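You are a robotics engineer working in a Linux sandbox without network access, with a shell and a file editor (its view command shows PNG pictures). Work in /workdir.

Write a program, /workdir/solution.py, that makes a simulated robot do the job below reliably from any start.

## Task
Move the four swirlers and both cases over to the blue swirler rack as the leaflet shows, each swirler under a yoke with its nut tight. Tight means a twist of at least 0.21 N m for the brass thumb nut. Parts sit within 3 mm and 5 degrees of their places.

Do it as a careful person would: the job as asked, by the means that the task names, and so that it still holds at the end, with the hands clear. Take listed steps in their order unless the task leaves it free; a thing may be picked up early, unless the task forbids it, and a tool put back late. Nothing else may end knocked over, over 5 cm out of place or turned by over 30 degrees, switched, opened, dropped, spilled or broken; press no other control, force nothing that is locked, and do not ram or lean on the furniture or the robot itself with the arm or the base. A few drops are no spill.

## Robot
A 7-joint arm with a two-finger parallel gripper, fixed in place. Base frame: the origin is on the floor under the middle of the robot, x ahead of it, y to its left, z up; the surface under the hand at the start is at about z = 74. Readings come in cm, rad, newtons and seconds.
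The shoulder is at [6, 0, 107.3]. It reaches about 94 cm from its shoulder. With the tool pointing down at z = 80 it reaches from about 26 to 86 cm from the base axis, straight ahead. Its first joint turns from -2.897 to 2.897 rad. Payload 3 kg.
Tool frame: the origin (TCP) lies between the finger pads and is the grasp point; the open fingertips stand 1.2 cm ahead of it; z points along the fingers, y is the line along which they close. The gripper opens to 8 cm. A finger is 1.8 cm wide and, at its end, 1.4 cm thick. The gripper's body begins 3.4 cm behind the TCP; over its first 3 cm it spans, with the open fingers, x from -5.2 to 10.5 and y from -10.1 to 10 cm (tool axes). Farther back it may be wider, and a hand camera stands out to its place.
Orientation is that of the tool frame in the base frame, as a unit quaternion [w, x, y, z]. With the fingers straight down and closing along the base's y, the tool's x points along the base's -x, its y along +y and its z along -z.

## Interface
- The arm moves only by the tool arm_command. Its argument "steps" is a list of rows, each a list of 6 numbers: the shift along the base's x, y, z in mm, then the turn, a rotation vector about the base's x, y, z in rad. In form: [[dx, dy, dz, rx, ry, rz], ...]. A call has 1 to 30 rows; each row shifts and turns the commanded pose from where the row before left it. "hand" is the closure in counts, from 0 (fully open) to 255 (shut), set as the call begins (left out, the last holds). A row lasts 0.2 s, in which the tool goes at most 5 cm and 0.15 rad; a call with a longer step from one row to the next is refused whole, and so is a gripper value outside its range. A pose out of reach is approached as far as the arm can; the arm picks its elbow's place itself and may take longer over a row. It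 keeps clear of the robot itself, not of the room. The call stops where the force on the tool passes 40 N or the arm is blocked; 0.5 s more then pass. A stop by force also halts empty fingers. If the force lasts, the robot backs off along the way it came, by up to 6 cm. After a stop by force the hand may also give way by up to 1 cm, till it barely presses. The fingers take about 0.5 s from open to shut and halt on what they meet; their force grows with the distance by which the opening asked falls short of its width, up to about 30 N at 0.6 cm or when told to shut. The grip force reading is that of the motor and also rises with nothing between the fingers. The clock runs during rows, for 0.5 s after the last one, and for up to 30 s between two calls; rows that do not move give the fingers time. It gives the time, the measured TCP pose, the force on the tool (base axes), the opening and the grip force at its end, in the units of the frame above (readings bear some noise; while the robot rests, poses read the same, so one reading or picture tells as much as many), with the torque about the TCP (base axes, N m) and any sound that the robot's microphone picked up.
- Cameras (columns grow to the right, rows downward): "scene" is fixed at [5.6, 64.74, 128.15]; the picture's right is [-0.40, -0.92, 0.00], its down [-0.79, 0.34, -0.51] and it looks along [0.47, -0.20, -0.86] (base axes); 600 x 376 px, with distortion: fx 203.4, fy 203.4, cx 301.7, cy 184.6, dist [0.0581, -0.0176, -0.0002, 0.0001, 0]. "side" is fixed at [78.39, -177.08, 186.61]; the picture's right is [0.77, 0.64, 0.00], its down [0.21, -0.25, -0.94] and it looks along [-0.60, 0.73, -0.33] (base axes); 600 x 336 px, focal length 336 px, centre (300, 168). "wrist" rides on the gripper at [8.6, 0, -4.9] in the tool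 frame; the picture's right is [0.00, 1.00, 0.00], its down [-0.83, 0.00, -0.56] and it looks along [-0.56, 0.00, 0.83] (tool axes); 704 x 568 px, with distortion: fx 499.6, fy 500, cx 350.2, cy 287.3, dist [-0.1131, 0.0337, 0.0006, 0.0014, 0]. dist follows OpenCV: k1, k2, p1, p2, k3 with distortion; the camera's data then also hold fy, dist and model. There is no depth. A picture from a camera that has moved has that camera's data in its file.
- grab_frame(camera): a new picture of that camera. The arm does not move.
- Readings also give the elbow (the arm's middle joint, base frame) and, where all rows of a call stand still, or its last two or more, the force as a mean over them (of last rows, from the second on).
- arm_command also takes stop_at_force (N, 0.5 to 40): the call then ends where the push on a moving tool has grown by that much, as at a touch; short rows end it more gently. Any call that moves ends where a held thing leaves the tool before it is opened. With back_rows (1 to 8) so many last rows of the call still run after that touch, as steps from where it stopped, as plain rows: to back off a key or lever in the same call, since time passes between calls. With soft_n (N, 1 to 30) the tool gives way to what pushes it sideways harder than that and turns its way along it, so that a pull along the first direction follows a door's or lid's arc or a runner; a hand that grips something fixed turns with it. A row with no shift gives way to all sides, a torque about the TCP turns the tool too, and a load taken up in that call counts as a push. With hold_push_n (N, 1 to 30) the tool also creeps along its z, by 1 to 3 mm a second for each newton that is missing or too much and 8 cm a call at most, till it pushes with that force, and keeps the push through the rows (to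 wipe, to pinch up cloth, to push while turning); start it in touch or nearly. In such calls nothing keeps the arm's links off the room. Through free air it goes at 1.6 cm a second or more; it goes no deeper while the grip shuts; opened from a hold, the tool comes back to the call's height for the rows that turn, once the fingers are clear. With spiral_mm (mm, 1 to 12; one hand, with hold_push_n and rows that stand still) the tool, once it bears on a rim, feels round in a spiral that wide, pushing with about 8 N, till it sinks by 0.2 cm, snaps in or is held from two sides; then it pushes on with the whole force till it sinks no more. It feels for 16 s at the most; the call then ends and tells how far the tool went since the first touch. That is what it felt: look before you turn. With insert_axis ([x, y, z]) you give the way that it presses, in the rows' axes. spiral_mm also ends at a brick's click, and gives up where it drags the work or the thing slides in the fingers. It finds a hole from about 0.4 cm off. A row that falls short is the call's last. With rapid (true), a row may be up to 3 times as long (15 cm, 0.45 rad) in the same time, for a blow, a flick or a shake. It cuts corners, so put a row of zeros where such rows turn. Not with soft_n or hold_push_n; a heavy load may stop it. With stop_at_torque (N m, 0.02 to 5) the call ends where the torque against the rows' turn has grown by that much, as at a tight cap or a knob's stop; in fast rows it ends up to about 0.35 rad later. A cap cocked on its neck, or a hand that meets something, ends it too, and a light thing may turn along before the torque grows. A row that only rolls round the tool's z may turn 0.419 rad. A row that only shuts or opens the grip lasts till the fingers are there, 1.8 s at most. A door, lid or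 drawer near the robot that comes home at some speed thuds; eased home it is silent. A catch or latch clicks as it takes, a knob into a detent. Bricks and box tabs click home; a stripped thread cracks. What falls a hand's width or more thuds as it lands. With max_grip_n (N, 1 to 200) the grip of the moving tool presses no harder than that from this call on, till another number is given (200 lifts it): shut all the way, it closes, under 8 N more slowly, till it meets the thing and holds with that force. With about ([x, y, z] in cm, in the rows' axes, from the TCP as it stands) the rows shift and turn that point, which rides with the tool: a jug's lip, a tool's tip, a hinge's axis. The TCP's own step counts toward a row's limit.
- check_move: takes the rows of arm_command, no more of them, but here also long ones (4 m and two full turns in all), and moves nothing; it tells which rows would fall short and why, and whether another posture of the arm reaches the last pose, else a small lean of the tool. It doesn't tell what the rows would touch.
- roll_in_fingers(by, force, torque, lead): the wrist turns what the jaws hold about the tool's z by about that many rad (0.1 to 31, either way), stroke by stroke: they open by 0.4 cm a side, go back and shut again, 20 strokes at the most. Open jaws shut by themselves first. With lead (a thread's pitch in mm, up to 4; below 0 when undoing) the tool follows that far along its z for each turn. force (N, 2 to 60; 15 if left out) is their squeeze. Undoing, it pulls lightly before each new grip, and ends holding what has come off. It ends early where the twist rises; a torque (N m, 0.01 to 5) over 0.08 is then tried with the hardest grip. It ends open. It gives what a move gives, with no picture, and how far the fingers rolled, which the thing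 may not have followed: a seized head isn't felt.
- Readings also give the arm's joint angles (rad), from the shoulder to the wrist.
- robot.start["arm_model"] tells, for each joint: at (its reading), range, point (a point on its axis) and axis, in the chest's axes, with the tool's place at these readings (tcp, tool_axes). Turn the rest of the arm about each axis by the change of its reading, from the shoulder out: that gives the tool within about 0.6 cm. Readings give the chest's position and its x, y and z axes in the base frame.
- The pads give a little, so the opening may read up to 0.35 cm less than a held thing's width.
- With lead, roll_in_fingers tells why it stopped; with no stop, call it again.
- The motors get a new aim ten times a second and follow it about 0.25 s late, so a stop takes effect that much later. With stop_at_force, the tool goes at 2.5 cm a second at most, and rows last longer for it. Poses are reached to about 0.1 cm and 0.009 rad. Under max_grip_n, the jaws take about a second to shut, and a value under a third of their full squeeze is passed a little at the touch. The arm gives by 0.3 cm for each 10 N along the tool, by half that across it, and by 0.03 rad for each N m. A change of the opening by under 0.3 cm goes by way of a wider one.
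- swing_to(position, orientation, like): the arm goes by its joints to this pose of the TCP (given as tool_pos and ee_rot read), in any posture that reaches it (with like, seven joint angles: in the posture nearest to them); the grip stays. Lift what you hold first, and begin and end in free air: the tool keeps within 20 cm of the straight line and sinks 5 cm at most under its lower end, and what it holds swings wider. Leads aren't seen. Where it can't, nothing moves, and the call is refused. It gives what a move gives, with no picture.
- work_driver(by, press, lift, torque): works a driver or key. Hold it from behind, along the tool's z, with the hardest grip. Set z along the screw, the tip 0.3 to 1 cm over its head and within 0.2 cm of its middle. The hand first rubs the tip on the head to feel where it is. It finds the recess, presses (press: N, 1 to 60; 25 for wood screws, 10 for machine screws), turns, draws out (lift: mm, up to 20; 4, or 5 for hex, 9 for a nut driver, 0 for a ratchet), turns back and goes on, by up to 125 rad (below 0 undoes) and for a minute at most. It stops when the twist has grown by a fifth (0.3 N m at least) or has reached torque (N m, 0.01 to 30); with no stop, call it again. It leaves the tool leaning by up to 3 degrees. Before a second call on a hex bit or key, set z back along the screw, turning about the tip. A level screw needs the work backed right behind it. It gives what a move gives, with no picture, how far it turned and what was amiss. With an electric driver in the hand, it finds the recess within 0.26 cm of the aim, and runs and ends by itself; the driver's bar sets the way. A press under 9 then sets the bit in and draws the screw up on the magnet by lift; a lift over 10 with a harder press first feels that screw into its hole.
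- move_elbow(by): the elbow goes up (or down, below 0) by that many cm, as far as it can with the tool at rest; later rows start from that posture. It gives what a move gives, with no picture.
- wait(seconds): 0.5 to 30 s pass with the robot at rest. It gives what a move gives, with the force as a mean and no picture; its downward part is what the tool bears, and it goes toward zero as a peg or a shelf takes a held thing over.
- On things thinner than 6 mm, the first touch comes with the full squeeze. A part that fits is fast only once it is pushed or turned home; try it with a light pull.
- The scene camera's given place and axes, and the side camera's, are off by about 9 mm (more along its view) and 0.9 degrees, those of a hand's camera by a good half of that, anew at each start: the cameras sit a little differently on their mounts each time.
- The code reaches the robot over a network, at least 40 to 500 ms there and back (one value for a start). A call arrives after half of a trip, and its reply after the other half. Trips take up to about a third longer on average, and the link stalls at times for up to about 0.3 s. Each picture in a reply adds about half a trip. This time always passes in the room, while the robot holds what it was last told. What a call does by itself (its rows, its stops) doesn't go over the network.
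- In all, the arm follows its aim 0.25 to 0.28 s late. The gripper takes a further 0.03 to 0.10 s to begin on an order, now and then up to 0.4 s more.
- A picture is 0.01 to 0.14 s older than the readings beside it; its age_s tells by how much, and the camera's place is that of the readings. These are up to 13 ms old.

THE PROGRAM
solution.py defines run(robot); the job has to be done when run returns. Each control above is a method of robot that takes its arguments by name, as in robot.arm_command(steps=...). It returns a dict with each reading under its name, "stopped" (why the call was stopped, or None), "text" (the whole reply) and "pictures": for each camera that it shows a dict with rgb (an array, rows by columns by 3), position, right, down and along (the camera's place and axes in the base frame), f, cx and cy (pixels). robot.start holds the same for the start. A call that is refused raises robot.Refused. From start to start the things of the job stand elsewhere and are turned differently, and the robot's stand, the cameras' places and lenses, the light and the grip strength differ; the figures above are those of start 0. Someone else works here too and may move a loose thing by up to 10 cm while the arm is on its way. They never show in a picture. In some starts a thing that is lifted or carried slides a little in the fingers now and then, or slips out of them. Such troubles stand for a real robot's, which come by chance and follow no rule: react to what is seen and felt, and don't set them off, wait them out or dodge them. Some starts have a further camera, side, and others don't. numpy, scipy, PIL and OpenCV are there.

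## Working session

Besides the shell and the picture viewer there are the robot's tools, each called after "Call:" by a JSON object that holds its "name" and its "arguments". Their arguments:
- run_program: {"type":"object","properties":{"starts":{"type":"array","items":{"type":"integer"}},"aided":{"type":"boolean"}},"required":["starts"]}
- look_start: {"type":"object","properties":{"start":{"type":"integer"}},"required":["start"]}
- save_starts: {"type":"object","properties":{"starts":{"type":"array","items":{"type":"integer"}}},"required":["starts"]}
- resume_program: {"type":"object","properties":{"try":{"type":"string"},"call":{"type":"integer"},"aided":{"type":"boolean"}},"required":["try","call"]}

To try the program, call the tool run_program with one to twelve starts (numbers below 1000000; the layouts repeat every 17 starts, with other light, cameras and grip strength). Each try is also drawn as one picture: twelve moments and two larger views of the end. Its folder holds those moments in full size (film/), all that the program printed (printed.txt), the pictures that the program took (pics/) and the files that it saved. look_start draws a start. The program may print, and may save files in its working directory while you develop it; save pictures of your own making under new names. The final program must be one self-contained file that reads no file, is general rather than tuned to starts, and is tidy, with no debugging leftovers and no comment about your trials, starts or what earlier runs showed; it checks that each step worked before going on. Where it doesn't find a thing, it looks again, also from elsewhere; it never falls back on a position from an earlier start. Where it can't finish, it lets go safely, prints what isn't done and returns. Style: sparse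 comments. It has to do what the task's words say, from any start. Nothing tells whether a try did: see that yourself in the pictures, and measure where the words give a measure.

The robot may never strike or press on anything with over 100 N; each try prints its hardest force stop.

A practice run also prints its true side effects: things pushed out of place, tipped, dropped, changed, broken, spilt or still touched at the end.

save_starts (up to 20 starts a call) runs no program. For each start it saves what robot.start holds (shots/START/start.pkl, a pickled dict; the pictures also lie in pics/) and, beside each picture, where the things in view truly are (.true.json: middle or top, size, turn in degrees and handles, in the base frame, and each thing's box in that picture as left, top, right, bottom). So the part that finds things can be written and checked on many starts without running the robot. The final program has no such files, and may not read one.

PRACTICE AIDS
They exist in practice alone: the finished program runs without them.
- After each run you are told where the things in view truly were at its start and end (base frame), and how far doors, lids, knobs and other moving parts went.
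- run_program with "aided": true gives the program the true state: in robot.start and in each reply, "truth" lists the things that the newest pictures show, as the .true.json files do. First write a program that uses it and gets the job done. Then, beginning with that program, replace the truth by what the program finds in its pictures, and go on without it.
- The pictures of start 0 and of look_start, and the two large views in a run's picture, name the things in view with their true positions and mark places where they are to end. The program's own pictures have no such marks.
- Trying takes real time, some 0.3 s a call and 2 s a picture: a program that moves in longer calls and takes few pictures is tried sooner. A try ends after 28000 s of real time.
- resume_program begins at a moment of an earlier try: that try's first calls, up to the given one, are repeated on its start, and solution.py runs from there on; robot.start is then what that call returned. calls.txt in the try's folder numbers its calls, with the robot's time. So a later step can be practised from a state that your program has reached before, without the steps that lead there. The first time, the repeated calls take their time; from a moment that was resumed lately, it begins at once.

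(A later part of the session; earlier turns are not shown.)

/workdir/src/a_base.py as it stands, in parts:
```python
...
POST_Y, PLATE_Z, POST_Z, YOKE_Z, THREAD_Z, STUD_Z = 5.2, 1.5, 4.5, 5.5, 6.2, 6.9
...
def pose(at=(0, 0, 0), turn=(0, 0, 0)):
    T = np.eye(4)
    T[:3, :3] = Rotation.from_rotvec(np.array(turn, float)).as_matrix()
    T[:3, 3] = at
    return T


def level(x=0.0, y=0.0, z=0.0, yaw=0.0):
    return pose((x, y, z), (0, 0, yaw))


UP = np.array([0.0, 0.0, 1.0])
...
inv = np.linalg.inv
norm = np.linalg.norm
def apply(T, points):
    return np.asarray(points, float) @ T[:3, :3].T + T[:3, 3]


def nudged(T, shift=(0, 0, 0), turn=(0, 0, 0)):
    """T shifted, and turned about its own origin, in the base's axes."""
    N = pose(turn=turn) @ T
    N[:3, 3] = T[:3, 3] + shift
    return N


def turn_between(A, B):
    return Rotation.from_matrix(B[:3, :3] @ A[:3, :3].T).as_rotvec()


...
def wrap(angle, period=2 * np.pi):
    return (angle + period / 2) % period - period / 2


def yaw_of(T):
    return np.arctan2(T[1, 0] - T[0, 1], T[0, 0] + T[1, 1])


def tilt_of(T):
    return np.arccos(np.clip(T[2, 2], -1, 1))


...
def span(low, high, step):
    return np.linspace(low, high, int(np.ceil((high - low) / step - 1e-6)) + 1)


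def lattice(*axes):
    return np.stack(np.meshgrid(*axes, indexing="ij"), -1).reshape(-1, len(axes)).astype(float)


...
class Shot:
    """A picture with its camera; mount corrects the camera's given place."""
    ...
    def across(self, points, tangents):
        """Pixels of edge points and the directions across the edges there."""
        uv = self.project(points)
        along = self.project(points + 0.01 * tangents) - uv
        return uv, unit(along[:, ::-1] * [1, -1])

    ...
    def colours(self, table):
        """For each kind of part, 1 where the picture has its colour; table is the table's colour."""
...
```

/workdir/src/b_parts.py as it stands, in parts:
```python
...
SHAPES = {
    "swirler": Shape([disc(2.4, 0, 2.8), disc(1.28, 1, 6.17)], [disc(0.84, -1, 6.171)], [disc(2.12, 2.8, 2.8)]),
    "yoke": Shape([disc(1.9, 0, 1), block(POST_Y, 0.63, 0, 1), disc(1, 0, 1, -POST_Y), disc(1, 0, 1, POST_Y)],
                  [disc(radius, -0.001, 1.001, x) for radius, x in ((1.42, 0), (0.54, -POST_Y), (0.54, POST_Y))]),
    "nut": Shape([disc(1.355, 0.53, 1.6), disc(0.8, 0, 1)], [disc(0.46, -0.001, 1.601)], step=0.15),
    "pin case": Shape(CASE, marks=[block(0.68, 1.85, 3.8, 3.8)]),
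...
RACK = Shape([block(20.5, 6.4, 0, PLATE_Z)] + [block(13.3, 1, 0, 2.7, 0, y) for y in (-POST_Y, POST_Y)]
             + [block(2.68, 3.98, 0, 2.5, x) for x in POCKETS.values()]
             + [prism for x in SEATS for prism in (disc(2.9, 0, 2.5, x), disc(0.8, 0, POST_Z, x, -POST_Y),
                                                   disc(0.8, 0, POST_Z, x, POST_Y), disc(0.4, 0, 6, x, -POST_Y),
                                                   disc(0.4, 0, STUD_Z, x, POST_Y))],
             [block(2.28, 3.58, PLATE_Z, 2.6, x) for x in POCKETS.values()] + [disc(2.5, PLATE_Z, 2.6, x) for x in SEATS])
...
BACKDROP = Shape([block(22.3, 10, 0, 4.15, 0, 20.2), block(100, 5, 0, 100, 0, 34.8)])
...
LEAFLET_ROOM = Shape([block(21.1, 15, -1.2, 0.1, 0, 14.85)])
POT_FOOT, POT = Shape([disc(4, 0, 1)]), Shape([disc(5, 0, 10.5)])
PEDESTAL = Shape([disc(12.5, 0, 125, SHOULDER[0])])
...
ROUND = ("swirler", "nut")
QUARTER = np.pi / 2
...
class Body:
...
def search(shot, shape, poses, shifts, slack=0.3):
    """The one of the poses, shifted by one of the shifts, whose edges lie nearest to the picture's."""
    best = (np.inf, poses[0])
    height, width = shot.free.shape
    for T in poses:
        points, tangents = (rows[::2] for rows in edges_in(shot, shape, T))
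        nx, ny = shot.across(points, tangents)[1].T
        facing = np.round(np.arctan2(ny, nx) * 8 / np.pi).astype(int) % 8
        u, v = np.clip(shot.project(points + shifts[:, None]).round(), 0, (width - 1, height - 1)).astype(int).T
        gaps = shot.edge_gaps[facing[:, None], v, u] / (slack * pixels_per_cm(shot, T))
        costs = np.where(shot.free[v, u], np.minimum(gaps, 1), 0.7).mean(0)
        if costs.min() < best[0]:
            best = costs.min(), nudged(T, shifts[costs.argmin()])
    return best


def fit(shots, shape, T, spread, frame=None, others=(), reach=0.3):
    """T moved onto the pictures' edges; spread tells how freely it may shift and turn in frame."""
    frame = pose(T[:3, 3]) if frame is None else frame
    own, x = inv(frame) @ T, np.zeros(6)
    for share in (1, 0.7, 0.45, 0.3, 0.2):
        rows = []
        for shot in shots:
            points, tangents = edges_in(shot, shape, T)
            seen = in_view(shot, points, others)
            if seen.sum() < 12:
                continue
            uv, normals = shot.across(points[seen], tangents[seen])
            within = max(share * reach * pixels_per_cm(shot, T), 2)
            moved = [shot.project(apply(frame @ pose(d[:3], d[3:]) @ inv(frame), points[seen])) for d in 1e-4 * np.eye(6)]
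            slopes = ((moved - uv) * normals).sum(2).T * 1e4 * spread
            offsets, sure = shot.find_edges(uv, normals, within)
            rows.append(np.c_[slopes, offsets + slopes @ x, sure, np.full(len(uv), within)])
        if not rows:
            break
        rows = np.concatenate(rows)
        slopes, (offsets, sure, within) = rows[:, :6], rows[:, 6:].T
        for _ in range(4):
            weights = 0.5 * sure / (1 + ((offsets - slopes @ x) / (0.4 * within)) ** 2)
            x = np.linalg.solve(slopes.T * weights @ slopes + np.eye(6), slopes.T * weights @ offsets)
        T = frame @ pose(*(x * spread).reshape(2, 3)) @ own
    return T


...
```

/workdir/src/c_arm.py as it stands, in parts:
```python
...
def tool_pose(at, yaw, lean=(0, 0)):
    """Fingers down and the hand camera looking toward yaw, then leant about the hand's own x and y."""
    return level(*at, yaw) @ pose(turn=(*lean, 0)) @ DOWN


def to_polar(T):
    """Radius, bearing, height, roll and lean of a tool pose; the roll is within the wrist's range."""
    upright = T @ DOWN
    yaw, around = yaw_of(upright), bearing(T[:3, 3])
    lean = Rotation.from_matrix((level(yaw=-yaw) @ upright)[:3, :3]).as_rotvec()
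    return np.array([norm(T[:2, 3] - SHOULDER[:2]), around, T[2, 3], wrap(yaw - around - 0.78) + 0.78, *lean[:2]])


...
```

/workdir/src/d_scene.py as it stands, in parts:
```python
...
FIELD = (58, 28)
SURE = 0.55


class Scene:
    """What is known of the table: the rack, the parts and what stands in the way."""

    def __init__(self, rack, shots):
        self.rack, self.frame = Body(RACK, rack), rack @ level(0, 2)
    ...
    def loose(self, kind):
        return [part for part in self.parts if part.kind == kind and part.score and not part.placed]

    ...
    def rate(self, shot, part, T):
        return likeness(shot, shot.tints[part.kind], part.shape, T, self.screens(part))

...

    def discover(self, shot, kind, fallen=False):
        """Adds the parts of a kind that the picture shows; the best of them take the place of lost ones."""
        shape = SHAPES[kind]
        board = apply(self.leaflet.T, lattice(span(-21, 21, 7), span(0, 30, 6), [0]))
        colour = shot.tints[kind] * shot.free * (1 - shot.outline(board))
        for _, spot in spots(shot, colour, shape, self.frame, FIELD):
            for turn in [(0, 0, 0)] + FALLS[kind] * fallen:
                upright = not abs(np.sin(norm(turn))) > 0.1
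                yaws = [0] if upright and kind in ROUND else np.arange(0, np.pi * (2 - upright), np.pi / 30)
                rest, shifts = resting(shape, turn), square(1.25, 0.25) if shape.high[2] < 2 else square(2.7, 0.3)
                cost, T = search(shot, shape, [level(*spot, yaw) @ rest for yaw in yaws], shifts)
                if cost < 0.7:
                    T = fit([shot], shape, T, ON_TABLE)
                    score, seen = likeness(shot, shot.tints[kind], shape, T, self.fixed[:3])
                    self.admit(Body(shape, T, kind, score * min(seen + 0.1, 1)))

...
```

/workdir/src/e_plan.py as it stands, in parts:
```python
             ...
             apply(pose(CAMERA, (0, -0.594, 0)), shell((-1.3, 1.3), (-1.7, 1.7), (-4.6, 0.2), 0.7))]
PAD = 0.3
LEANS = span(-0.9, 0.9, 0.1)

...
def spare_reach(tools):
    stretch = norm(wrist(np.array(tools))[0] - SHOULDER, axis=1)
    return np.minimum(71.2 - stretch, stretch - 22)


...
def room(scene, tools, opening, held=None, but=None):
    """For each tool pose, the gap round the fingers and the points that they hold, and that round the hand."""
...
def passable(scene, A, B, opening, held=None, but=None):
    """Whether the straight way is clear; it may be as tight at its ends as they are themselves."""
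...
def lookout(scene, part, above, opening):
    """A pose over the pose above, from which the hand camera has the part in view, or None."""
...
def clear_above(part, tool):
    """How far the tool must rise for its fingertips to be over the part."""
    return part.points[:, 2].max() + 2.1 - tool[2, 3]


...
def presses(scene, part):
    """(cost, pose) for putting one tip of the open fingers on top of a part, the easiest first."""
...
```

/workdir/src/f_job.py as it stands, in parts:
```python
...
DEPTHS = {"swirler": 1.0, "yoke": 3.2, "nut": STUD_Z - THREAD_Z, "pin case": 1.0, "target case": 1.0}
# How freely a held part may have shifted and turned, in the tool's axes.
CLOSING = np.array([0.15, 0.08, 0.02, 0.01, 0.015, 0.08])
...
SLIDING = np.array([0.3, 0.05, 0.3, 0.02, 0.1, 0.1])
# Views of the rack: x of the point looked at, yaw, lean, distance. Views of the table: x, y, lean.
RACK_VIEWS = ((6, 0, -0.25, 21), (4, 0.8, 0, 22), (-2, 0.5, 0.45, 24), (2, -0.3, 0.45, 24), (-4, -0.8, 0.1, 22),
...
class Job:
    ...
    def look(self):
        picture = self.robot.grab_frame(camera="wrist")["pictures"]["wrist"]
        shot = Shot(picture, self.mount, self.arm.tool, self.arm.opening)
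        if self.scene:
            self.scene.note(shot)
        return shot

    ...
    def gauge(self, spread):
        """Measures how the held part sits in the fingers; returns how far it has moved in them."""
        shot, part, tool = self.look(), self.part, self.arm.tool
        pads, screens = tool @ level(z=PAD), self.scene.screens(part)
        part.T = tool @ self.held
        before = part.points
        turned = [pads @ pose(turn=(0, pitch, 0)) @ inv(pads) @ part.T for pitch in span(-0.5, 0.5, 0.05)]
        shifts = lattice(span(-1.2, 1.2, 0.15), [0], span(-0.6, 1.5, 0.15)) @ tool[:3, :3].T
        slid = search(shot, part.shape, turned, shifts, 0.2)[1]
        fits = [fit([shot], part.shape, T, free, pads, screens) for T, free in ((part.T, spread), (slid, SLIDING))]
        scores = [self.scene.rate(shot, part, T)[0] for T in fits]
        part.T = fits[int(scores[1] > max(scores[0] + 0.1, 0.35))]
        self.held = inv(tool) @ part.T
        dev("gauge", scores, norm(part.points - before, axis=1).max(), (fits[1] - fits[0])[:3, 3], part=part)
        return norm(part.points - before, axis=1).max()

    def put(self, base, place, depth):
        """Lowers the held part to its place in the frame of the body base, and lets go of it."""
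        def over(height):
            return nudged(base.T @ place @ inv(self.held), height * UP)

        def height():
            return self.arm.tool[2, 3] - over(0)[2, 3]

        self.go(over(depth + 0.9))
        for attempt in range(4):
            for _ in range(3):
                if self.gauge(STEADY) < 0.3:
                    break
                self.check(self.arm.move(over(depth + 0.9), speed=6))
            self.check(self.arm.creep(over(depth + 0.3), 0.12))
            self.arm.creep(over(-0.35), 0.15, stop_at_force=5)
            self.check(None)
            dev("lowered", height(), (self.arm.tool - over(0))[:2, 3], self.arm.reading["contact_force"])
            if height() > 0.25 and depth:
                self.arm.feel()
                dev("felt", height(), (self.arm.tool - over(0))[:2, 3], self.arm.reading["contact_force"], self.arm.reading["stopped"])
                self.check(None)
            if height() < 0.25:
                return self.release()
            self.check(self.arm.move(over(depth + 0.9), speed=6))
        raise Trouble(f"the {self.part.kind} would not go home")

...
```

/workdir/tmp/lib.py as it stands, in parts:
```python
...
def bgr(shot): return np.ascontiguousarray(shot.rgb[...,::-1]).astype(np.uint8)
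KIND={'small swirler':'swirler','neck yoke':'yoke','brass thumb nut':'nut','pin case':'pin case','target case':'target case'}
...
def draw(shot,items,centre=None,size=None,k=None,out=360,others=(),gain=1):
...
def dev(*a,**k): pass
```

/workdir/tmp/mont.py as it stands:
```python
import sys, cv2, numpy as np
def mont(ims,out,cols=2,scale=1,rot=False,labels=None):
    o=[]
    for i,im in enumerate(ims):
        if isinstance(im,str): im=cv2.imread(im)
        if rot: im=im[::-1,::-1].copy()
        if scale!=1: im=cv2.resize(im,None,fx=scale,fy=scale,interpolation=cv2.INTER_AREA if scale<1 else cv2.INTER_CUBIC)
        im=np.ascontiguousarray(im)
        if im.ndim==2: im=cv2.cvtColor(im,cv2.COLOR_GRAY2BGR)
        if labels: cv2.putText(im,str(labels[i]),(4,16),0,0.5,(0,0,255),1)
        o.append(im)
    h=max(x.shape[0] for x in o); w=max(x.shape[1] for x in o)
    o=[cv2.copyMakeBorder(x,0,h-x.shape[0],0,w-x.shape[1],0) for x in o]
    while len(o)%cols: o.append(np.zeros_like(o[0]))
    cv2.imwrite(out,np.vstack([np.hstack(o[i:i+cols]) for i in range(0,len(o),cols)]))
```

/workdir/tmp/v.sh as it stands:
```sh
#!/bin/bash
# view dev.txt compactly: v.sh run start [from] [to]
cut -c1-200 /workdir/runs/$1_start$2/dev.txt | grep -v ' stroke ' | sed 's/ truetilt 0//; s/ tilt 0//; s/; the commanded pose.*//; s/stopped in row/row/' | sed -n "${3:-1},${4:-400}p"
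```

```bash
cd /workdir; tmp/v.sh 014 2 | grep -v ' spot 0.[6-9]' | grep -v 'confirm 0.[6-9]' | sed -n '1,48p' | cut -c1-170
```

```text
33s c25 p11 plan 0.01 [59.20 1.28 79.22 0.03 0.00 -0.00] 2.60 | swirler [-29.26 -3.58 3.08]
55s c31 p13 closed 2.56 30.10 [0.20 -0.50 -0.20]
55s c32 p14 gauge [0.97 0.98] 0.07 [0.00 -0.00 0.01] | swirler [-29.29 -3.53 3.09] err [0.07 0.03 0.01]
64s c35 p15 gauge [0.95 0.96] 0.06 [0.00 0.01 0.00] | swirler [10.26 0.04 6.44] tilt 1 err [0.08 -0.01 0.06]
69s c37 p15 lowered -0.00 [-0.00 0.03] [-0.30 -0.40 1.10]
75s c43 p16 plan 0.02 [63.69 1.46 79.22 0.11 0.00 -0.00] 2.60 | swirler [-40.69 -5.78 3.08]
87s c49 p18 closed 2.50 30.20 [-0.50 -0.80 -0.30]
87s c50 p19 gauge [0.93 0.93] 0.03 [0.01 -0.01 0.02] | swirler [-40.70 -5.72 3.10] err [-0.02 0.04 0.01]
92s c52 p19 NOTE row 8: the held thing left the tool
92s c52 p19 TROUBLE the swirler slipped out of the fingers
94s c54 p20 seek swirler 0
94s c55 p20 plan 0.02 [62.00 1.40 79.22 0.17 0.00 -0.00] 2.60 | swirler [-36.87 -5.07 3.08]
106s c61 p22 closed 2.54 29.90 [0.80 0.10 0.70]
106s c62 p23 gauge [0.94 0.95] 0.09 [0.01 -0.01 0.02] | swirler [-37.08 -5.23 3.09] tilt 1 err [0.09 0.06 0.01]
114s c65 p24 gauge [0.96 0.97] 0.05 [-0.00 0.01 0.07] | swirler [2.95 -0.20 6.36] err [0.03 0.01 -0.02]
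118s c67 p24 lowered 1.17 [-0.32 0.14] [0.80 -1.00 0.30]
123s c68 p24 NOTE row 3: it sank and bears again, or is held from two sides
123s c68 p24 felt 0.01 [0.01 0.04] [-0.30 -1.10 0.40] row 3: it sank and bears again, or is held from two sides
130s c74 p25 plan 0.04 [69.14 1.16 79.22 -0.37 -0.00 -0.00] 2.60 | swirler [-25.97 8.87 3.08]
140s c80 p27 closed 2.57 30.40 [-0.80 0.20 1.20]
140s c81 p28 gauge [0.93 0.94] 0.02 [-0.02 -0.01 0.05] | swirler [-25.87 8.87 3.09] err [0.08 0.09 0.01]
147s c84 p29 gauge [0.95 0.99] 0.02 [-0.03 -0.03 0.10] | swirler [-3.31 -0.03 6.53] err [0.03 0.07 -0.05]
153s c86 p29 lowered 0.04 [0.07 -0.02] [-0.60 0.00 -0.10]
159s c92 p30 plan 0.01 [73.97 1.25 79.22 0.06 -0.00 -0.00] 2.60 | swirler [-34.06 10.57 3.08]
169s c98 p32 closed 2.56 30.10 [-0.30 0.50 0.20]
169s c99 p33 gauge [0.95 0.94] 0.03 [0.00 -0.01 0.01] | swirler [-34.05 10.64 3.09] err [0.06 0.11 0.01]
176s c102 p34 gauge [0.98 0.97] 0.03 [-0.01 -0.00 0.04] | swirler [-10.08 -0.00 6.43] err [0.07 0.05 0.05]
181s c104 p34 lowered 0.01 [0.08 -0.04] [-0.40 0.10 -0.50]
188s c110 p35 plan 0.13 [37.51 0.99 75.42 1.09 0.00 -0.00] 3.80 | yoke [-8.51 -18.87 0.50]
198s c116 p37 closed 3.69 29.80 [0.10 0.30 1.20]
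198s c117 p38 gauge [0.82 0.23] 0.11 [-0.07 0.10 -0.45] | yoke [-8.52 -18.72 0.54] tilt 1 err [0.03 0.03 0.06] dyaw 0.5
204s c120 p39 gauge [0.31 0.00] 0.03 [0.49 0.50 0.07] | yoke [10.20 -0.06 9.00] err [-0.03 0.08 0.22] truetilt 1 dyaw -4.0
210s c122 p39 lowered 2.14 [0.07 -0.07] [0.20 -0.50 1.10]
216s c123 p39 NOTE row 3: it sank and bears again, or is held from two sides
216s c123 p39 felt 0.97 [0.17 -0.11] [1.60 1.20 1.90] row 3: it sank and bears again, or is held from two sides
217s c125 p40 gauge [0.37 0.50] 3.25 [0.50 0.48 0.03] | yoke [10.21 0.99 9.08] tilt 27 err [0.71 0.62 0.20] truetilt 7 dyaw -5.2
220s c127 p41 gauge [0.60 0.66] 0.07 [0.12 -0.12 -0.01] | yoke [10.24 -0.01 9.05] err [0.64 0.49 0.57] truetilt 20 dyaw -5.3
224s c129 p41 lowered 3.41 [0.02 -0.04] [0.50 -0.70 1.40]
241s c130 p41 felt 3.22 [0.35 0.21] [-7.10 9.30 5.10] None
243s c132 p42 gauge [0.58 0.10] 0.09 [1.37 1.15 -0.68] | yoke [10.63 -0.14 8.81] err [0.52 0.42 0.43] truetilt 27 dyaw 2.0
247s c134 p42 lowered 3.46 [0.27 -0.26] [2.00 2.70 1.60]
257s c135 p42 NOTE row 3: it sank and bears again, or is held from two sides
257s c135 p42 felt 3.17 [0.18 -0.03] [-0.50 -0.80 3.00] row 3: it sank and bears again, or is held from two sides
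259s c137 p43 gauge [0.54 0.31] 0.09 [0.73 0.78 -0.19] | yoke [10.21 -0.01 9.07] err [0.51 0.41 0.39] truetilt 22 dyaw 3.3
263s c139 p43 lowered 3.26 [0.04 -0.06] [0.30 -0.20 0.20]
273s c140 p43 NOTE row 3: it sank and bears again, or is held from two sides
273s c140 p43 felt 2.31 [0.06 0.44] [-0.30 -0.50 0.40] row 3: it sank and bears again, or is held from two sides
274s c141 p43 TROUBLE the yoke would not go home
```

```bash
cd /workdir; cat >> tmp/lib.py <<'E'
def load(run,start):
    return pickle.load(open(f'/workdir/runs/{run}_start{start}/dev.pkl','rb'))
def scene_of(l):
    st=l['state']; sc=Scene.__new__(Scene); sc.rack=Body(RACK,l['rack']); sc.frame=st['frame']; sc.table=st['table']
    sc.cells=apply(sc.frame, lattice(*(span(-half, half, 1) for half in FIELD), [0])); sc.bare=np.unpackbits(st['bare'])[:len(sc.cells)]>0
    sc.leaflet=Body(LEAFLET_ROOM,st['leaflet']); sc.pots=[Body(POT,T) for T in st['pots']]
    sc.fixed=[sc.rack,sc.leaflet,Body(BACKDROP,sc.frame@level(0,-2)),Body(PEDESTAL,np.eye(4))]; sc.parts=[]; sc.held=None
    for k,T,s,p,h in st['parts']:
        b=Body(SHAPES[k],T.copy(),k,s); b.placed=p; sc.parts.append(b)
        if h: sc.held=b
    return sc
def pic(l):
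    p=dict(l['pic']); p['rgb']=cv2.imdecode(p['png'],1); s=Shot(p,l['mount'],l['tool'],l['opening'])
    if l['state']: s.tints=s.colours(l['state']['table'])
    return s
E
cat > tmp/t5.py <<'E'
exec(open('/workdir/tmp/lib.py').read())
ims=[]
for st,ps in((1,(39,40,41)),(2,(38,39)),(16,(52,)),(11,(69,70))):
    D=load('014',st)
    for p in ps:
        l=D['pics'][p]; s=pic(l); ev=[e for e in D['events'] if e[1]==p and e[0]=='gauge'][0]
        t=min((t for t in l['truth'] if KIND.get(t['name'])==ev[2]),key=lambda t:norm(t['centre']-l['tool'][:3,3]))
        print(st,p,apply(inv(l['tool']),t['centre']),np.degrees(wrap(np.radians(t['yaw']+90)-to_polar(l['tool'])[[1,3]].sum(),np.pi)).round(1),{k:v for k,v in t.items() if k not in('name',)} if p in(40,41) else t.get('tilt'))
        im=bgr(s); ims.append(cv2.resize(im,None,fx=0.6,fy=0.6,interpolation=cv2.INTER_AREA))
cv2.imwrite('tmp/o.png',np.vstack([np.hstack(ims[:4]),np.hstack(ims[4:])]))
E
python3 tmp/t5.py
```

```text
1 39 [-0.014  0.038  0.85 ] -0.1 0
1 40 [0.056 0.004 1.01 ] -4.0 {'centre': [54.6, 6.4, 82.9], 'size': [3.8, 12.4, 1.0], 'yaw': 86.0, 'tilt': 0, 'foot_top_z': [82.3, 83.4]}
1 41 [ 0.126 -0.045  1.108] -3.7 {'centre': [54.4, 6.4, 82.6], 'size': [3.8, 12.4, 1.0], 'yaw': 85.0, 'tilt': 22, 'foot_top_z': [79.7, 85.5]}
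2 38 [-0.136  0.003  0.88 ] -0.2 0
2 39 [-0.092 -0.121  1.06 ] 4.1 1
16 52 [-4.403  0.075  3.013] 0.1 0
11 69 [-0.098  0.067  0.581] -55.4 1
11 70 [-0.012  0.037  0.56 ] -55.0 1
```

View /workdir/tmp/o.png

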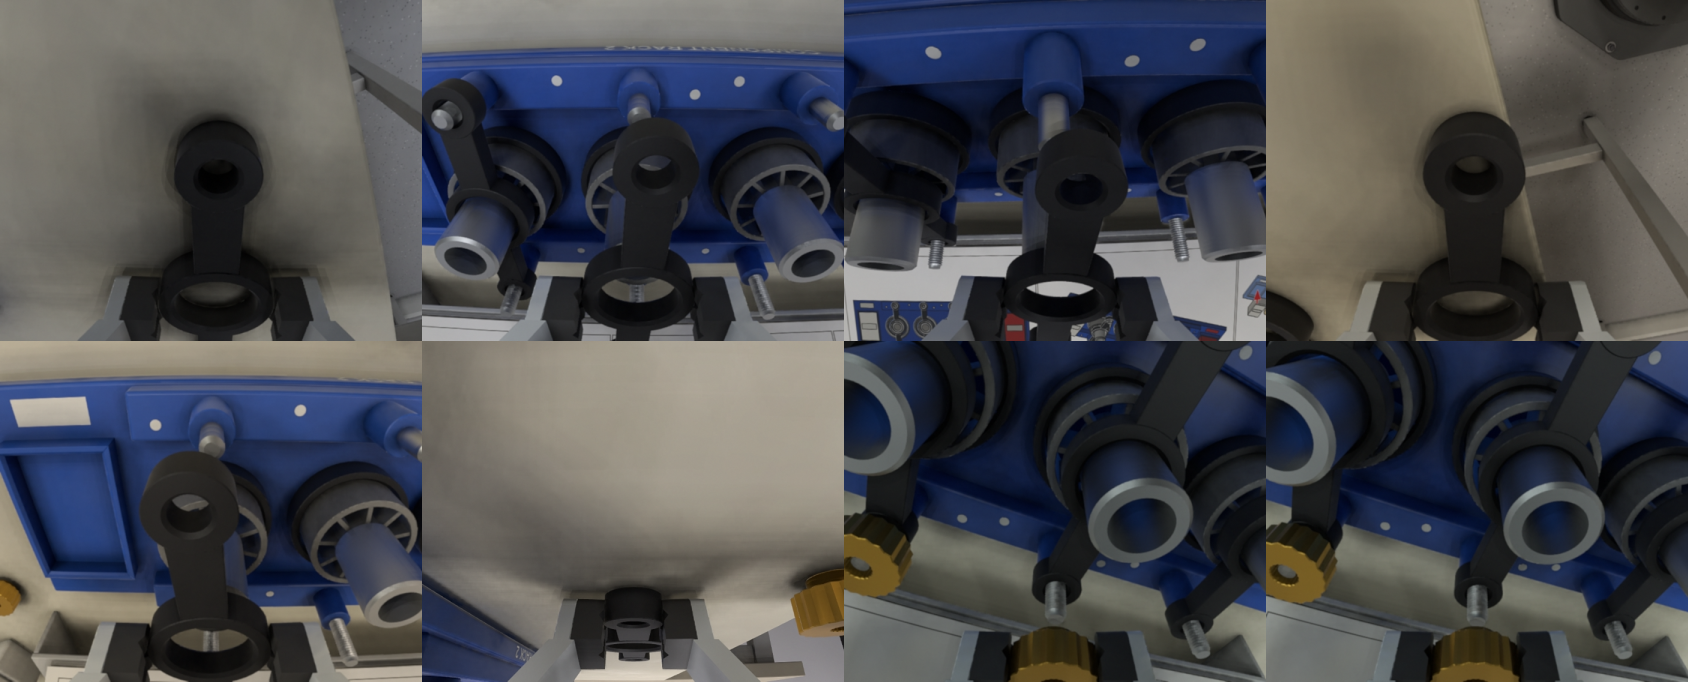

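```bash
cd /workdir; cat > tmp/t6.py <<'E'
exec(open('/workdir/tmp/lib.py').read())
for st in (16,):
    D=load('014',st); aim=None
    p0=D['pics'][12]; aim=p0['state']['aim'][:3,3].copy()
    for i,(n,k,o) in enumerate(D['calls'][p0['call']:p0['call']+75]):
        if n!='arm_command': continue
        s=np.array(k['steps']); aim+=s[:,:3].sum(0)/10
        print(i+p0['call']+1,len(s),s[:,:3].sum(0).round(0),k.get('hand'),k.get('stop_at_force'),(np.array(o['tool_pos'])-aim).round(2),o['stopped'])
D=load('014',11)
print(D['calls'][96][2]['text'][:700]); print(D['calls'][161][2]['text'][:400]);print(D['calls'][271][2]['text'][:400])
E
python3 tmp/t6.py
```

```text
28 3 [ -0.   0. -40.] 131 None [-0.08  0.03 -0.05] None
30 11 [  0.   0. -31.] None 6 [0.02 0.07 0.01] None
31 1 [0. 0. 0.] 255 None [ 0.01  0.06 -0.03] None
33 4 [-0. -0. 31.] None None [-0.11  0.08 -0.07] None
34 22 [ 131. -368.    3.] None None [-0.05  0.15 -0.12] None
36 5 [-0.  0. -6.] None None [-0.03  0.16 -0.11] None
37 11 [  0.   0. -16.] None 5 [0.06 0.04 1.32] stopped in row 4: the force on the tool changed by as much as was asked; the commanded pose now lies on the row's line, as far along as the tool got
38 3 [0. 0. 0.] None None [-0.11  0.02  0.43] None
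39 2 [0. 0. 0.] None None [-0.11  0.04  0.44] None
40 1 [0. 0. 0.] 147 None [-0.12  0.03  0.43] None
41 7 [ 0.  0. 31.] None None [-0.35  0.26  0.13] None
42 3 [ 2.  0. 46.] 0 None [-0.39  0.21  0.19] None
45 14 [-168.  466.  -21.] 131 None [-0.51  0.39 -0.09] None
47 3 [  1.  -3. -40.] 131 None [-0.42  0.34  0.18] None
49 11 [ -0.   0. -31.] None 6 [-0.43  0.27  0.23] None
50 1 [0. 0. 0.] 255 None [-0.42  0.26  0.24] None
52 4 [ 0. -0. 31.] None None [-0.45  0.31  0.21] None
53 20 [ 166. -395.    1.] None None [-0.36  0.2   0.19] None
55 5 [ 0. -0. -6.] None None [-0.29  0.33  0.33] None
56 11 [  0.   0. -16.] None 5 [-0.28  0.29  1.97] stopped in row 3: the force on the tool changed by as much as was asked; the commanded pose now lies on the row's line, as far along as the tool got
57 3 [0. 0. 0.] None None [-0.09  0.01  0.82] stopped in row 3: it sank and bears again, or is held from two sides; the commanded pose is now the measured one
58 2 [0. 0. 0.] None None [-0.1   0.01  0.81] None
59 1 [0. 0. 0.] 147 None [-0.1   0.01  0.81] None
60 7 [ 0.  0. 33.] None None [-0.17  0.11  0.8 ] None
61 4 [ 0.  0. 46.] 0 None [-0.12  0.01  0.92] None
64 11 [-78. 381. -21.] 131 None [-0.31 -0.04  0.76] None
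66 3 [ -0.  -0. -40.] 131 None [-0.14 -0.01  0.86] None
68 11 [  0.   0. -31.] None 6 [-0.14  0.04  0.74] None
69 1 [0. 0. 0.] 255 None [-0.16  0.04  0.74] None
71 4 [-0. -0. 31.] None None [-0.21 -0.01  0.78] None
72 15 [  77. -313.    2.] None None [-0.19  0.01  0.91] None
74 5 [-0. -0. -6.] None None [-0.22  0.12  0.81] None
75 11 [  0.   0. -16.] None 5 [-0.06  0.03  1.21] stopped in row 11: the force on the tool changed by as much as was asked; the commanded pose now lies on the row's line, as far along as the tool got
76 2 [0. 0. 0.] None None [-0.12 -0.04  1.2 ] None
77 1 [0. 0. 0.] 147 None [-0.13 -0.04  1.11] None
78 7 [ 0.  0. 32.] None None [-0.01  0.01  1.19] None
79 5 [ 1.  0. 46.] 0 None [-0.08 -0.06  1.  ] None
82 8 [  2. 249. -21.] 131 None [-0.3   0.13  1.1 ] None
84 3 [  0.   0. -40.] 131 None [-0.13 -0.01  1.1 ] None
86 11 [ -0.  -0. -31.] None 6 [-0.11  0.    1.08] None
87 1 [0. 0. 0.] 255 None [-0.11 -0.02  1.07] None
89 4 [ 0.  0. 31.] None None [-0.17 -0.02  1.14] None
90 11 [  -4. -182.    2.] None None [-0.22  0.12  1.21] None
92 6 [ 0. -1. -6.] None None [-0.26  0.09  1.05] None
93 11 [  0.   0. -16.] None 5 [-0.11  0.02  1.59] stopped in row 10: the force on the tool changed by as much as was asked; the commanded pose now lies on the row's line, as far along as the tool got
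94 2 [-0.  0.  0.] None None [-0.1   0.02  1.67] None
95 1 [0. 0. 0.] 147 None [-0.09  0.02  1.68] None
96 7 [ 0.  0. 32.] None None [-0.23  0.09  1.69] None
97 5 [ 2.  0. 46.] 0 None [-0.2  -0.07  1.61] None
101 14 [-138. -360.  -49.] 92 None [-0.33 -0.04  1.73] None
t: 172.5
tool_pos: [21.14, 56.45, 80.7]
ee_rot: [0.044, -0.582, 0.811, 0.037]
contact_force: [-2.8, 6.5, 5.2]
mean force: [0.1, -0.05, 4.31]
moment: [0.18, 0.04, -0.06]
opening: 2.55
gripper_force: 32.8
joint angles: [1.129, 0.52, 0.161, 2.157, -0.209, 0.363, 0.211]
elbow: [14.46, 20.99, 130.75]
joints allow a turn about the tool's z of: [2.618, -4.363]
the tool went since the first touch: [0.12, -0.05, -0.02]
chest position: [0.0, -0.0, 107.3]
chest axes: [[1.0, 0.0, 0.0001], [0.0, 1.0, -0.0001], [-0.0001, 0.0001, 1.0]]
t: 282.5
tool_pos: [25.89, 51.75, 79.83]
ee_rot: [-0.007, -0.385, 0.923, -0.01]
contact_force: [0.0, -1.0, 0.3]
mean force: [2.14, -0.49, 4.55]
moment: [0.01, 0.03, -0.02]
opening: 3.74
gripper_force: 32.7
joint angles: [1.197, 0.497, 0.007, 2.173, -0.01, 0.496, 0.421]
elbow: [14.15, 20.89, 131.32]
joints allow a turn about the tool's z of: [2.269, -4.712]
the tool went since the first touch: [0.0
t: 475.4
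tool_pos: [39.2, 45.82, 81.04]
ee_rot: [0.0, -0.443, 0.897, 0.0]
contact_force: [0.8, 1.2, 0.0]
moment: [0.0, 0.01, -0.06]
opening: 2.73
gripper_force: 33.2
joint angles: [1.0, 0.485, -0.052, 2.154, 0.051, 0.504, -0.009]
elbow: [18.27, 18.19, 131.41]
joints allow a turn about the tool's z of: [2.793, -4.363]
chest position: [0.01, -0.01, 107.3]
chest axes: [[1.0, 0.0, 0.0], [0.0, 1.0, 0.0
```

```bash
cd /workdir; cat > tmp/t5.py <<'E'
exec(open('/workdir/tmp/lib.py').read())
ims=[]
for st,ps in ((11,(57,58,69,70,71)),(1,(39,))):
    D=load('014',st)
    for p in ps:
        l=D['pics'][p]; s=pic(l); ev=[e for e in D['events'] if e[1]==p][0]
        t=min((t for t in l['truth'] if KIND.get(t['name'])==ev[2]),key=lambda t:norm(t['centre']-ev[3][:3,3]))
        T=ev[3]
        if p==69: T=l['tool']@l['state']['held']
        ims.append(draw(s,[(SHAPES[ev[2]],T)],out=480,gain=0.6,**(dict(centre=apply(T,(0,0,0.5))+2.5*l['tool'][:3,0],size=7) if st==1 else {})))
cv2.imwrite('tmp/o.png',np.vstack([np.hstack(ims[:3]),np.hstack(ims[3:])]))
E
python3 tmp/t5.py
```

```text
(no output)
```

View /workdir/tmp/o.png

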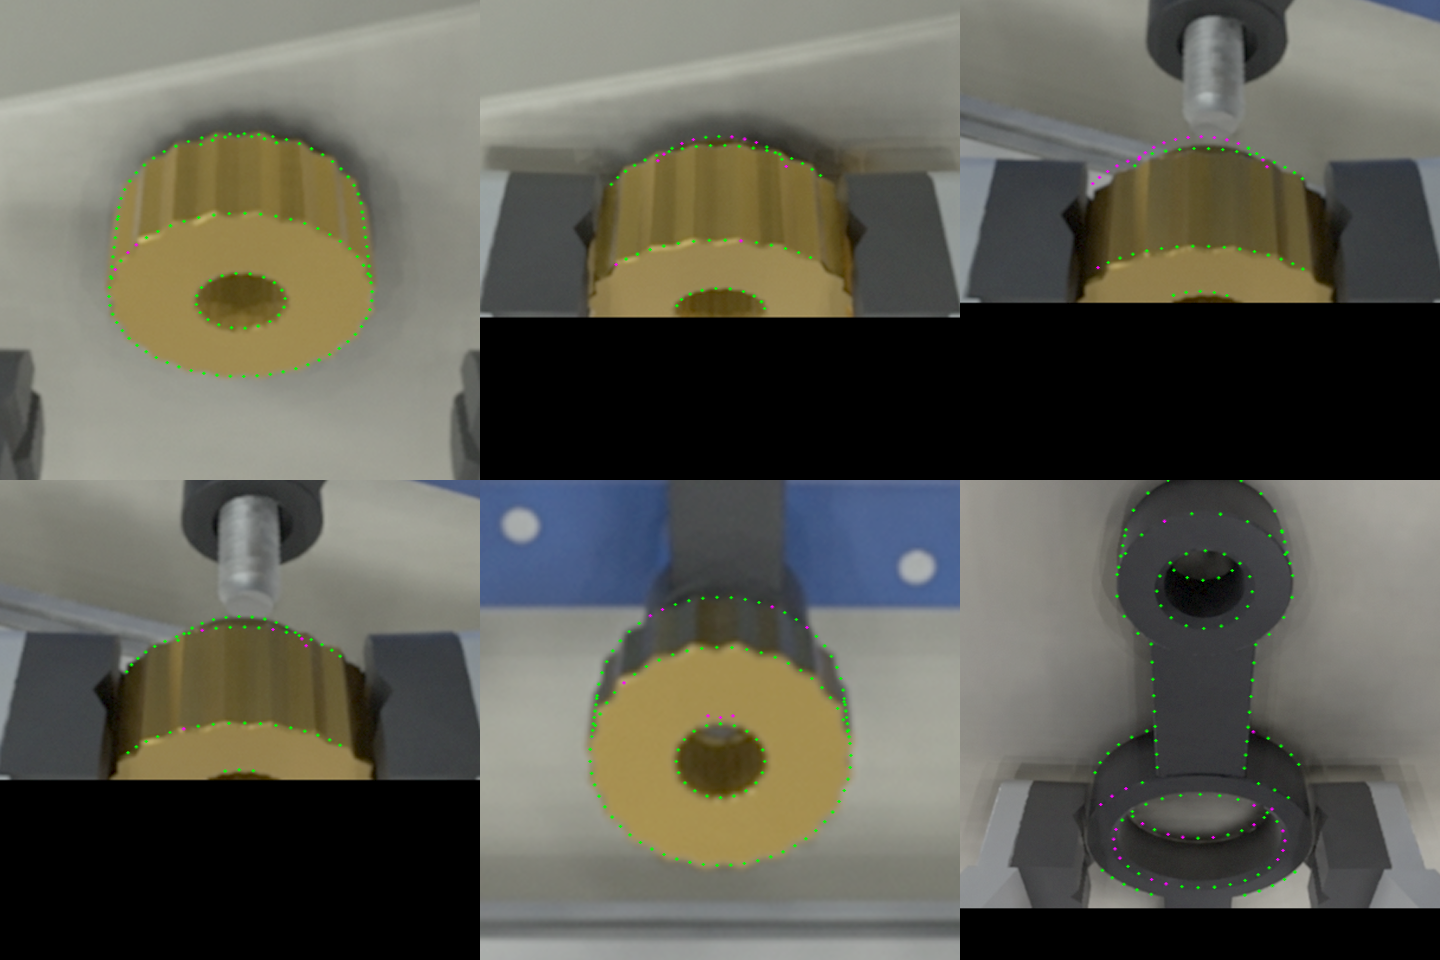

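```bash
cd /workdir; python3 - <<'E'
import re
p='src/b_parts.py'; s=open(p).read()
s=s.replace('''def fit(shots, shape, T, spread, frame=None, others=(), reach=0.3):
    """T moved onto the pictures' edges; spread tells how freely it may shift and turn in frame."""
    frame = pose(T[:3, 3]) if frame is None else frame
    own, x = inv(frame) @ T, np.zeros(6)
''','''def fit(shots, shape, T, spread, frame=None, others=(), reach=0.3, start=None):
    """T moved onto the pictures' edges; spread tells how freely it may shift and turn in frame."""
    frame = pose(T[:3, 3]) if frame is None else frame
    own, x = inv(frame) @ T, np.zeros(6)
    if start is not None:
        T, change = start, inv(frame) @ start @ inv(own)
        x = np.r_[change[:3, 3], turn_between(np.eye(4), change)] / spread
''')
s=s.replace('''        nx, ny = shot.across(points, tangents)[1].T
        facing''','''        if not len(points):
            continue
        nx, ny = shot.across(points, tangents)[1].T
        facing''')
open(p,'w').write(s)
p='src/d_scene.py'; s=open(p).read()
s=s.replace('''    def discover(self, shot, kind, fallen=False):''','''    def track_held(self, shot, part, spread):
        """Follows a part that may have slid or swung in the fingers."""
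        pads = shot.tool @ level(z=PAD)

        def best(xs, zs, pitches, spread):
            yaws = span(-0.18, 0.18, 0.03) if part.kind == "yoke" else [0]
            poses = [pads @ pose(turn=turn) @ inv(pads) @ part.T for turn in lattice([0], pitches, yaws)]
            guess = search(shot, part.shape, poses, lattice(xs, [0], zs) @ pads[:3, :3].T, 0.2)[1]
            fits = [fit([shot], part.shape, part.T, spread, pads, start=T) for T in (part.T, guess)]
            rated = [(self.rate(shot, part, T), T) for T in fits]
            return max((((score - 0.4) * seen, score, T) for (score, seen), T in rated), key=lambda found: found[0])

        found = best(span(-0.15, 0.15, 0.15), span(-0.15, 0.6, 0.15), [0], spread)
        if found[1] < 0.72 and spread is not CLOSING:
            other = best(span(-0.75, 0.75, 0.15), span(-0.6, 1.05, 0.15), span(-0.56, 0.56, 0.07), SWINGING)
            if other[0] > 1.2 * max(found[0], 0) and other[1] > found[1] + 0.05:
                found = other
        _, part.score, part.T = found

    def discover(self, shot, kind, fallen=False):''')
s=s.replace('''SURE = 0.55
''','''SURE = 0.55
PAD = 0.3
# How freely a held part may have shifted and turned, in the tool's axes.
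CLOSING = np.array([0.1, 0.08, 0.02, 0.01, 0.015, 0.08])
SLIDING = np.array([0.05, 0.04, 0.1, 0.01, 0.015, 0.08])
SWINGING = np.array([0.25, 0.05, 0.3, 0.03, 0.3, 0.15])
''')
open(p,'w').write(s)
p='src/e_plan.py'; s=open(p).read()
s=s.replace('PAD = 0.3\n','')
open(p,'w').write(s)
p='src/f_job.py'; s=open(p).read()
a=s.index('# How freely a held'); b=s.index('# Views of the rack')
s=s[:a]+s[b:]
a=s.index('        shot, part, tool = self.look(), self.part'); b=s.index('    def put(self')
s=s[:a]+'''        shot, part = self.look(), self.part
        part.T = shot.tool @ self.held
        before = part.points
        self.scene.track_held(shot, part, spread)
        self.held = inv(shot.tool) @ part.T
        dev("gauge", part.score, norm(part.points - before, axis=1).max(), part=part)
        return norm(part.points - before, axis=1).max()

'''+s[b:]
s=s.replace('STEADY','SLIDING')
open(p,'w').write(s)
E
cat > tmp/t7.py <<'E'
exec(open('/workdir/tmp/lib.py').read())
import time
from multiprocessing import Pool
def work(a):
    run,st=a; D=load(run,st); out=[]; first=None; prev=-9
    for ev in D['events']:
        if ev[0]=='spot': first=None
        if ev[0]!='gauge': continue
        p=ev[1]; l=D['pics'][p]; s=pic(l); sc=scene_of(l); part=sc.held
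        tr=[t for t in l['truth'] if KIND.get(t['name'])==ev[2]]
        if not tr: continue
        t=min(tr,key=lambda t:norm(t['centre']-l['tool'][:3,3]))
        closing=first is None
        part.T=l['tool']@(l['state']['held'] if closing else first); b=part.points
        t0=time.time(); sc.track_held(s,part,CLOSING if closing else SLIDING); first=inv(l['tool'])@part.T
        err=part.middle-t['centre']; dy=np.degrees(wrap(yaw_of(part.T)-np.radians(t['yaw']+90),np.pi))*(ev[2] not in ROUND); dt=np.degrees(tilt_of(part.T))-t['tilt']
        out.append((st,p,ev[2],closing,part.score,norm(part.points-b,axis=1).max(),err,dy,dt,t['tilt'],time.time()-t0))
    return out
if __name__=='__main__':
    R=[r for o in Pool(4).map(work,[(sys.argv[1],int(s)) for s in sys.argv[2:]]) for r in o]
    for r in R:
        if r[5]>0.2 or norm(r[6])>0.18 or abs(r[7])>1.2 or abs(r[8])>2 or r[4]<0.65: print(*r[:4],f'score {r[4]:.2f} moved {r[5]:.2f}',r[6].round(2),f'dyaw {r[7]:.1f} dtilt {r[8]:.1f} tilt {r[9]} t {r[10]:.1f}')
    print(len(R),np.median([norm(r[6][:2]) for r in R]))
E
nproc; python3 tmp/t7.py 014 1 2 11 16
```

```text
2
1 40 yoke False score 0.81 moved 0.52 [0.03 0.07 0.05] dyaw -0.1 dtilt 0.9 tilt 0 t 0.3
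1 41 yoke False score 0.79 moved 0.77 [0.06 0.1  0.09] dyaw -0.6 dtilt 1.8 tilt 22 t 0.3
1 42 yoke False score 0.75 moved 3.13 [-0.31  0.07  0.49] dyaw -1.5 dtilt -1.8 tilt 5 t 1.4
1 43 yoke False score 0.68 moved 0.53 [-0.15  0.11  0.22] dyaw -3.4 dtilt -1.4 tilt 6 t 1.2
1 44 yoke False score 0.74 moved 0.15 [-0.15  0.12  0.17] dyaw -3.3 dtilt -5.1 tilt 11 t 0.1
1 45 yoke False score 0.74 moved 0.05 [-0.16  0.11  0.24] dyaw -3.1 dtilt -5.5 tilt 11 t 0.1
1 46 yoke False score 0.60 moved 0.40 [-0.3   0.03  0.29] dyaw -1.2 dtilt -16.0 tilt 22 t 0.6
1 68 yoke True score 0.79 moved 0.23 [-0.06  0.01 -0.11] dyaw 0.6 dtilt 1.2 tilt 0 t 0.1
1 91 yoke False score 0.86 moved 0.27 [2.73 0.27 1.16] dyaw 11.0 dtilt -0.9 tilt 2 t 0.1
1 92 yoke False score 0.81 moved 4.75 [-0.07  0.1  -0.01] dyaw -0.6 dtilt -0.3 tilt 25 t 0.7
1 94 yoke False score 0.81 moved 5.02 [-0.03  0.07  0.04] dyaw -0.1 dtilt -0.4 tilt 26 t 0.7
1 96 yoke False score 0.24 moved 1.88 [2.23 1.29 2.69] dyaw 39.6 dtilt -45.5 tilt 59 t 0.7
1 97 yoke False score 0.59 moved 3.98 [2.03 0.52 3.88] dyaw 29.5 dtilt -23.2 tilt 59 t 0.7
1 98 yoke False score 0.63 moved 0.26 [1.78 0.49 3.87] dyaw 28.7 dtilt -23.6 tilt 59 t 0.7
2 39 yoke False score 0.83 moved 0.55 [0.07 0.09 0.11] dyaw 0.5 dtilt -0.6 tilt 1 t 0.3
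2 40 yoke False score 0.84 moved 0.65 [ 0.08 -0.    0.09] dyaw 0.2 dtilt -0.9 tilt 7 t 1.4
2 42 yoke False score 0.77 moved 1.16 [ 0.03 -0.    0.05] dyaw -0.3 dtilt -0.6 tilt 27 t 0.3
2 43 yoke False score 0.79 moved 0.47 [0.09 0.03 0.06] dyaw -0.8 dtilt 1.1 tilt 22 t 0.3
16 52 yoke True score 0.83 moved 0.09 [0.06 0.18 0.05] dyaw 0.3 dtilt 0.2 tilt 0 t 0.3
16 53 yoke False score 0.82 moved 0.15 [0.17 0.01 0.06] dyaw 0.1 dtilt -0.3 tilt 20 t 0.3
16 54 yoke False score 0.80 moved 0.27 [0.08 0.08 0.1 ] dyaw -0.2 dtilt 0.1 tilt 20 t 0.3
16 55 yoke False score 0.77 moved 0.39 [0.11 0.08 0.09] dyaw -0.1 dtilt -0.2 tilt 22 t 0.3
100 0.0837549806725652
```

```bash
cd /workdir; cat > tmp/t8.py <<'E'
exec(open('/workdir/tmp/lib.py').read())
D=load('014',11); l=D['pics'][71]; sc=scene_of(l); part=sc.loose('nut')[0]
o=D['calls'][-30][2]
for n,k,o2 in D['calls']:
    if n=='arm_command': o=o2
w,x,y,z=o['ee_rot']; A=pose(o['tool_pos'],Rotation.from_quat([x,y,z,w]).as_rotvec())
c,tool=presses(sc,part)[0]
above=nudged(tool,clear_above(part,tool)*UP); view=lookout(sc,part,above,8)
for n,T in (('A',A),('tool',tool),('above',above),('view',view)):
    print(n,apply(inv(sc.rack.T),T[:3,3]),to_polar(T),np.ravel(room(sc,[T],8)),spare_reach([T]))
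for T in (A,view):
    x, y, _ = apply(inv(sc.frame), T[:3, 3])
    sh=lattice((0, 5 * np.sign(x)), np.unique([0, -4, min(-6 - y, 0)]), (0, 3, 7, 13, 20))
    print([tuple(s.round().astype(int).tolist()) for s in sh if passable(sc,T,nudged(T,s@sc.frame[:3,:3].T),8)])
for s in (0.6,0.7,0.8,0.9,1.0):
    print(s,[np.ravel(room(sc,[tool_pose(apply(sc.rack.T,(x,POST_Y,7)),yaw_of(sc.rack.T)+QUARTER+s)],3.6)) for x in (10.2,3.4)])
E
python3 tmp/t8.py
```

```text
A [-3.516  5.18  10.   ] [60.13   1.172 84.02  -0.263  0.001  0.002] [1.701 3.   ] [19.774]
tool [0.967 6.574 8.957] [59.909  1.094 82.976 -0.047 -0.    -0.   ] [0.001 2.591] [19.962]
above [0.967 6.574 9.857] [59.909  1.094 83.876 -0.047 -0.    -0.   ] [0.901 3.   ] [20.018]
view [-2.033  6.571 13.857] [60.888  1.141 87.876 -0.094 -0.    -0.   ] [3. 3.] [19.097]
[(0, -9, 0), (0, -9, 3), (0, -9, 7), (0, -9, 13), (0, -9, 20), (0, -4, 0), (0, -4, 3), (0, -4, 7), (0, -4, 13), (0, -4, 20), (0, 0, 0), (0, 0, 3), (0, 0, 7), (0, 0, 13), (0, 0, 20), (-5, -9, 0), (-5, -9, 3), (-5, -9, 7), (-5, -9, 13), (-5, -9, 20), (-5, -4, 3), (-5, -4, 7), (-5, -4, 13), (-5, -4, 20), (-5, 0, 3), (-5, 0, 7), (-5, 0, 13), (-5, 0, 20)]
[(0, -11, 0), (0, -11, 3), (0, -11, 7), (0, -11, 13), (0, -11, 20), (0, -4, 0), (0, -4, 3), (0, -4, 7), (0, -4, 13), (0, -4, 20), (0, 0, 0), (0, 0, 3), (0, 0, 7), (0, 0, 13), (0, 0, 20), (-5, -11, 0), (-5, -11, 3), (-5, -11, 7), (-5, -11, 13), (-5, -11, 20), (-5, -4, 0), (-5, -4, 3), (-5, -4, 7), (-5, -4, 13), (-5, -4, 20), (-5, 0, 0), (-5, 0, 3), (-5, 0, 7), (-5, 0, 13), (-5, 0, 20)]
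0.6 [array([0.47 , 0.895]), array([0.469, 0.889])]
0.7 [array([0.384, 0.292]), array([0.35 , 0.286])]
0.8 [array([ 0.304, -0.241]), array([ 0.3  , -0.247])]
0.9 [array([ 0.3  , -0.603]), array([ 0.3  , -0.597])]
1.0 [array([ 0.3  , -0.632]), array([ 0.3  , -0.638])]
```

```bash
cd /workdir; sed -i "s/part=sc.loose('nut')\[0\]/part=min(sc.loose('nut'),key=lambda p:p.T[2,3])/" tmp/t8.py; python3 tmp/t8.py | head -6
```

```text
A [-3.516  5.18  10.   ] [60.13   1.172 84.02  -0.263  0.001  0.002] [1.701 3.   ] [19.774]
tool [28.804 24.56   2.677] [75.659  0.658 76.697 -0.15   0.082 -0.399] [-0.055  1.122] [9.93]
above [28.804 24.56   3.702] [75.659  0.658 77.722 -0.15   0.082 -0.399] [0.875 1.223] [10.174]
view [28.804 24.56   9.5  ] [75.659  0.658 83.52  -0.15   0.082 -0.399] [ 2.618 -0.605] [11.243]
[(0, -9, 0), (0, -9, 3), (0, -9, 7), (0, -9, 13), (0, -9, 20), (0, -4, 0), (0, -4, 3), (0, -4, 7), (0, -4, 13), (0, -4, 20), (0, 0, 0), (0, 0, 3), (0, 0, 7), (0, 0, 13), (0, 0, 20), (-5, -9, 0), (-5, -9, 3), (-5, -9, 7), (-5, -9, 13), (-5, -9, 20), (-5, -4, 3), (-5, -4, 7), (-5, -4, 13), (-5, -4, 20), (-5, 0, 3), (-5, 0, 7), (-5, 0, 13), (-5, 0, 20)]
[(0, -4, 0), (0, -4, 3), (0, 0, 0), (0, 0, 3), (5, -4, 0), (5, 0, 0), (5, 0, 3)]
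```

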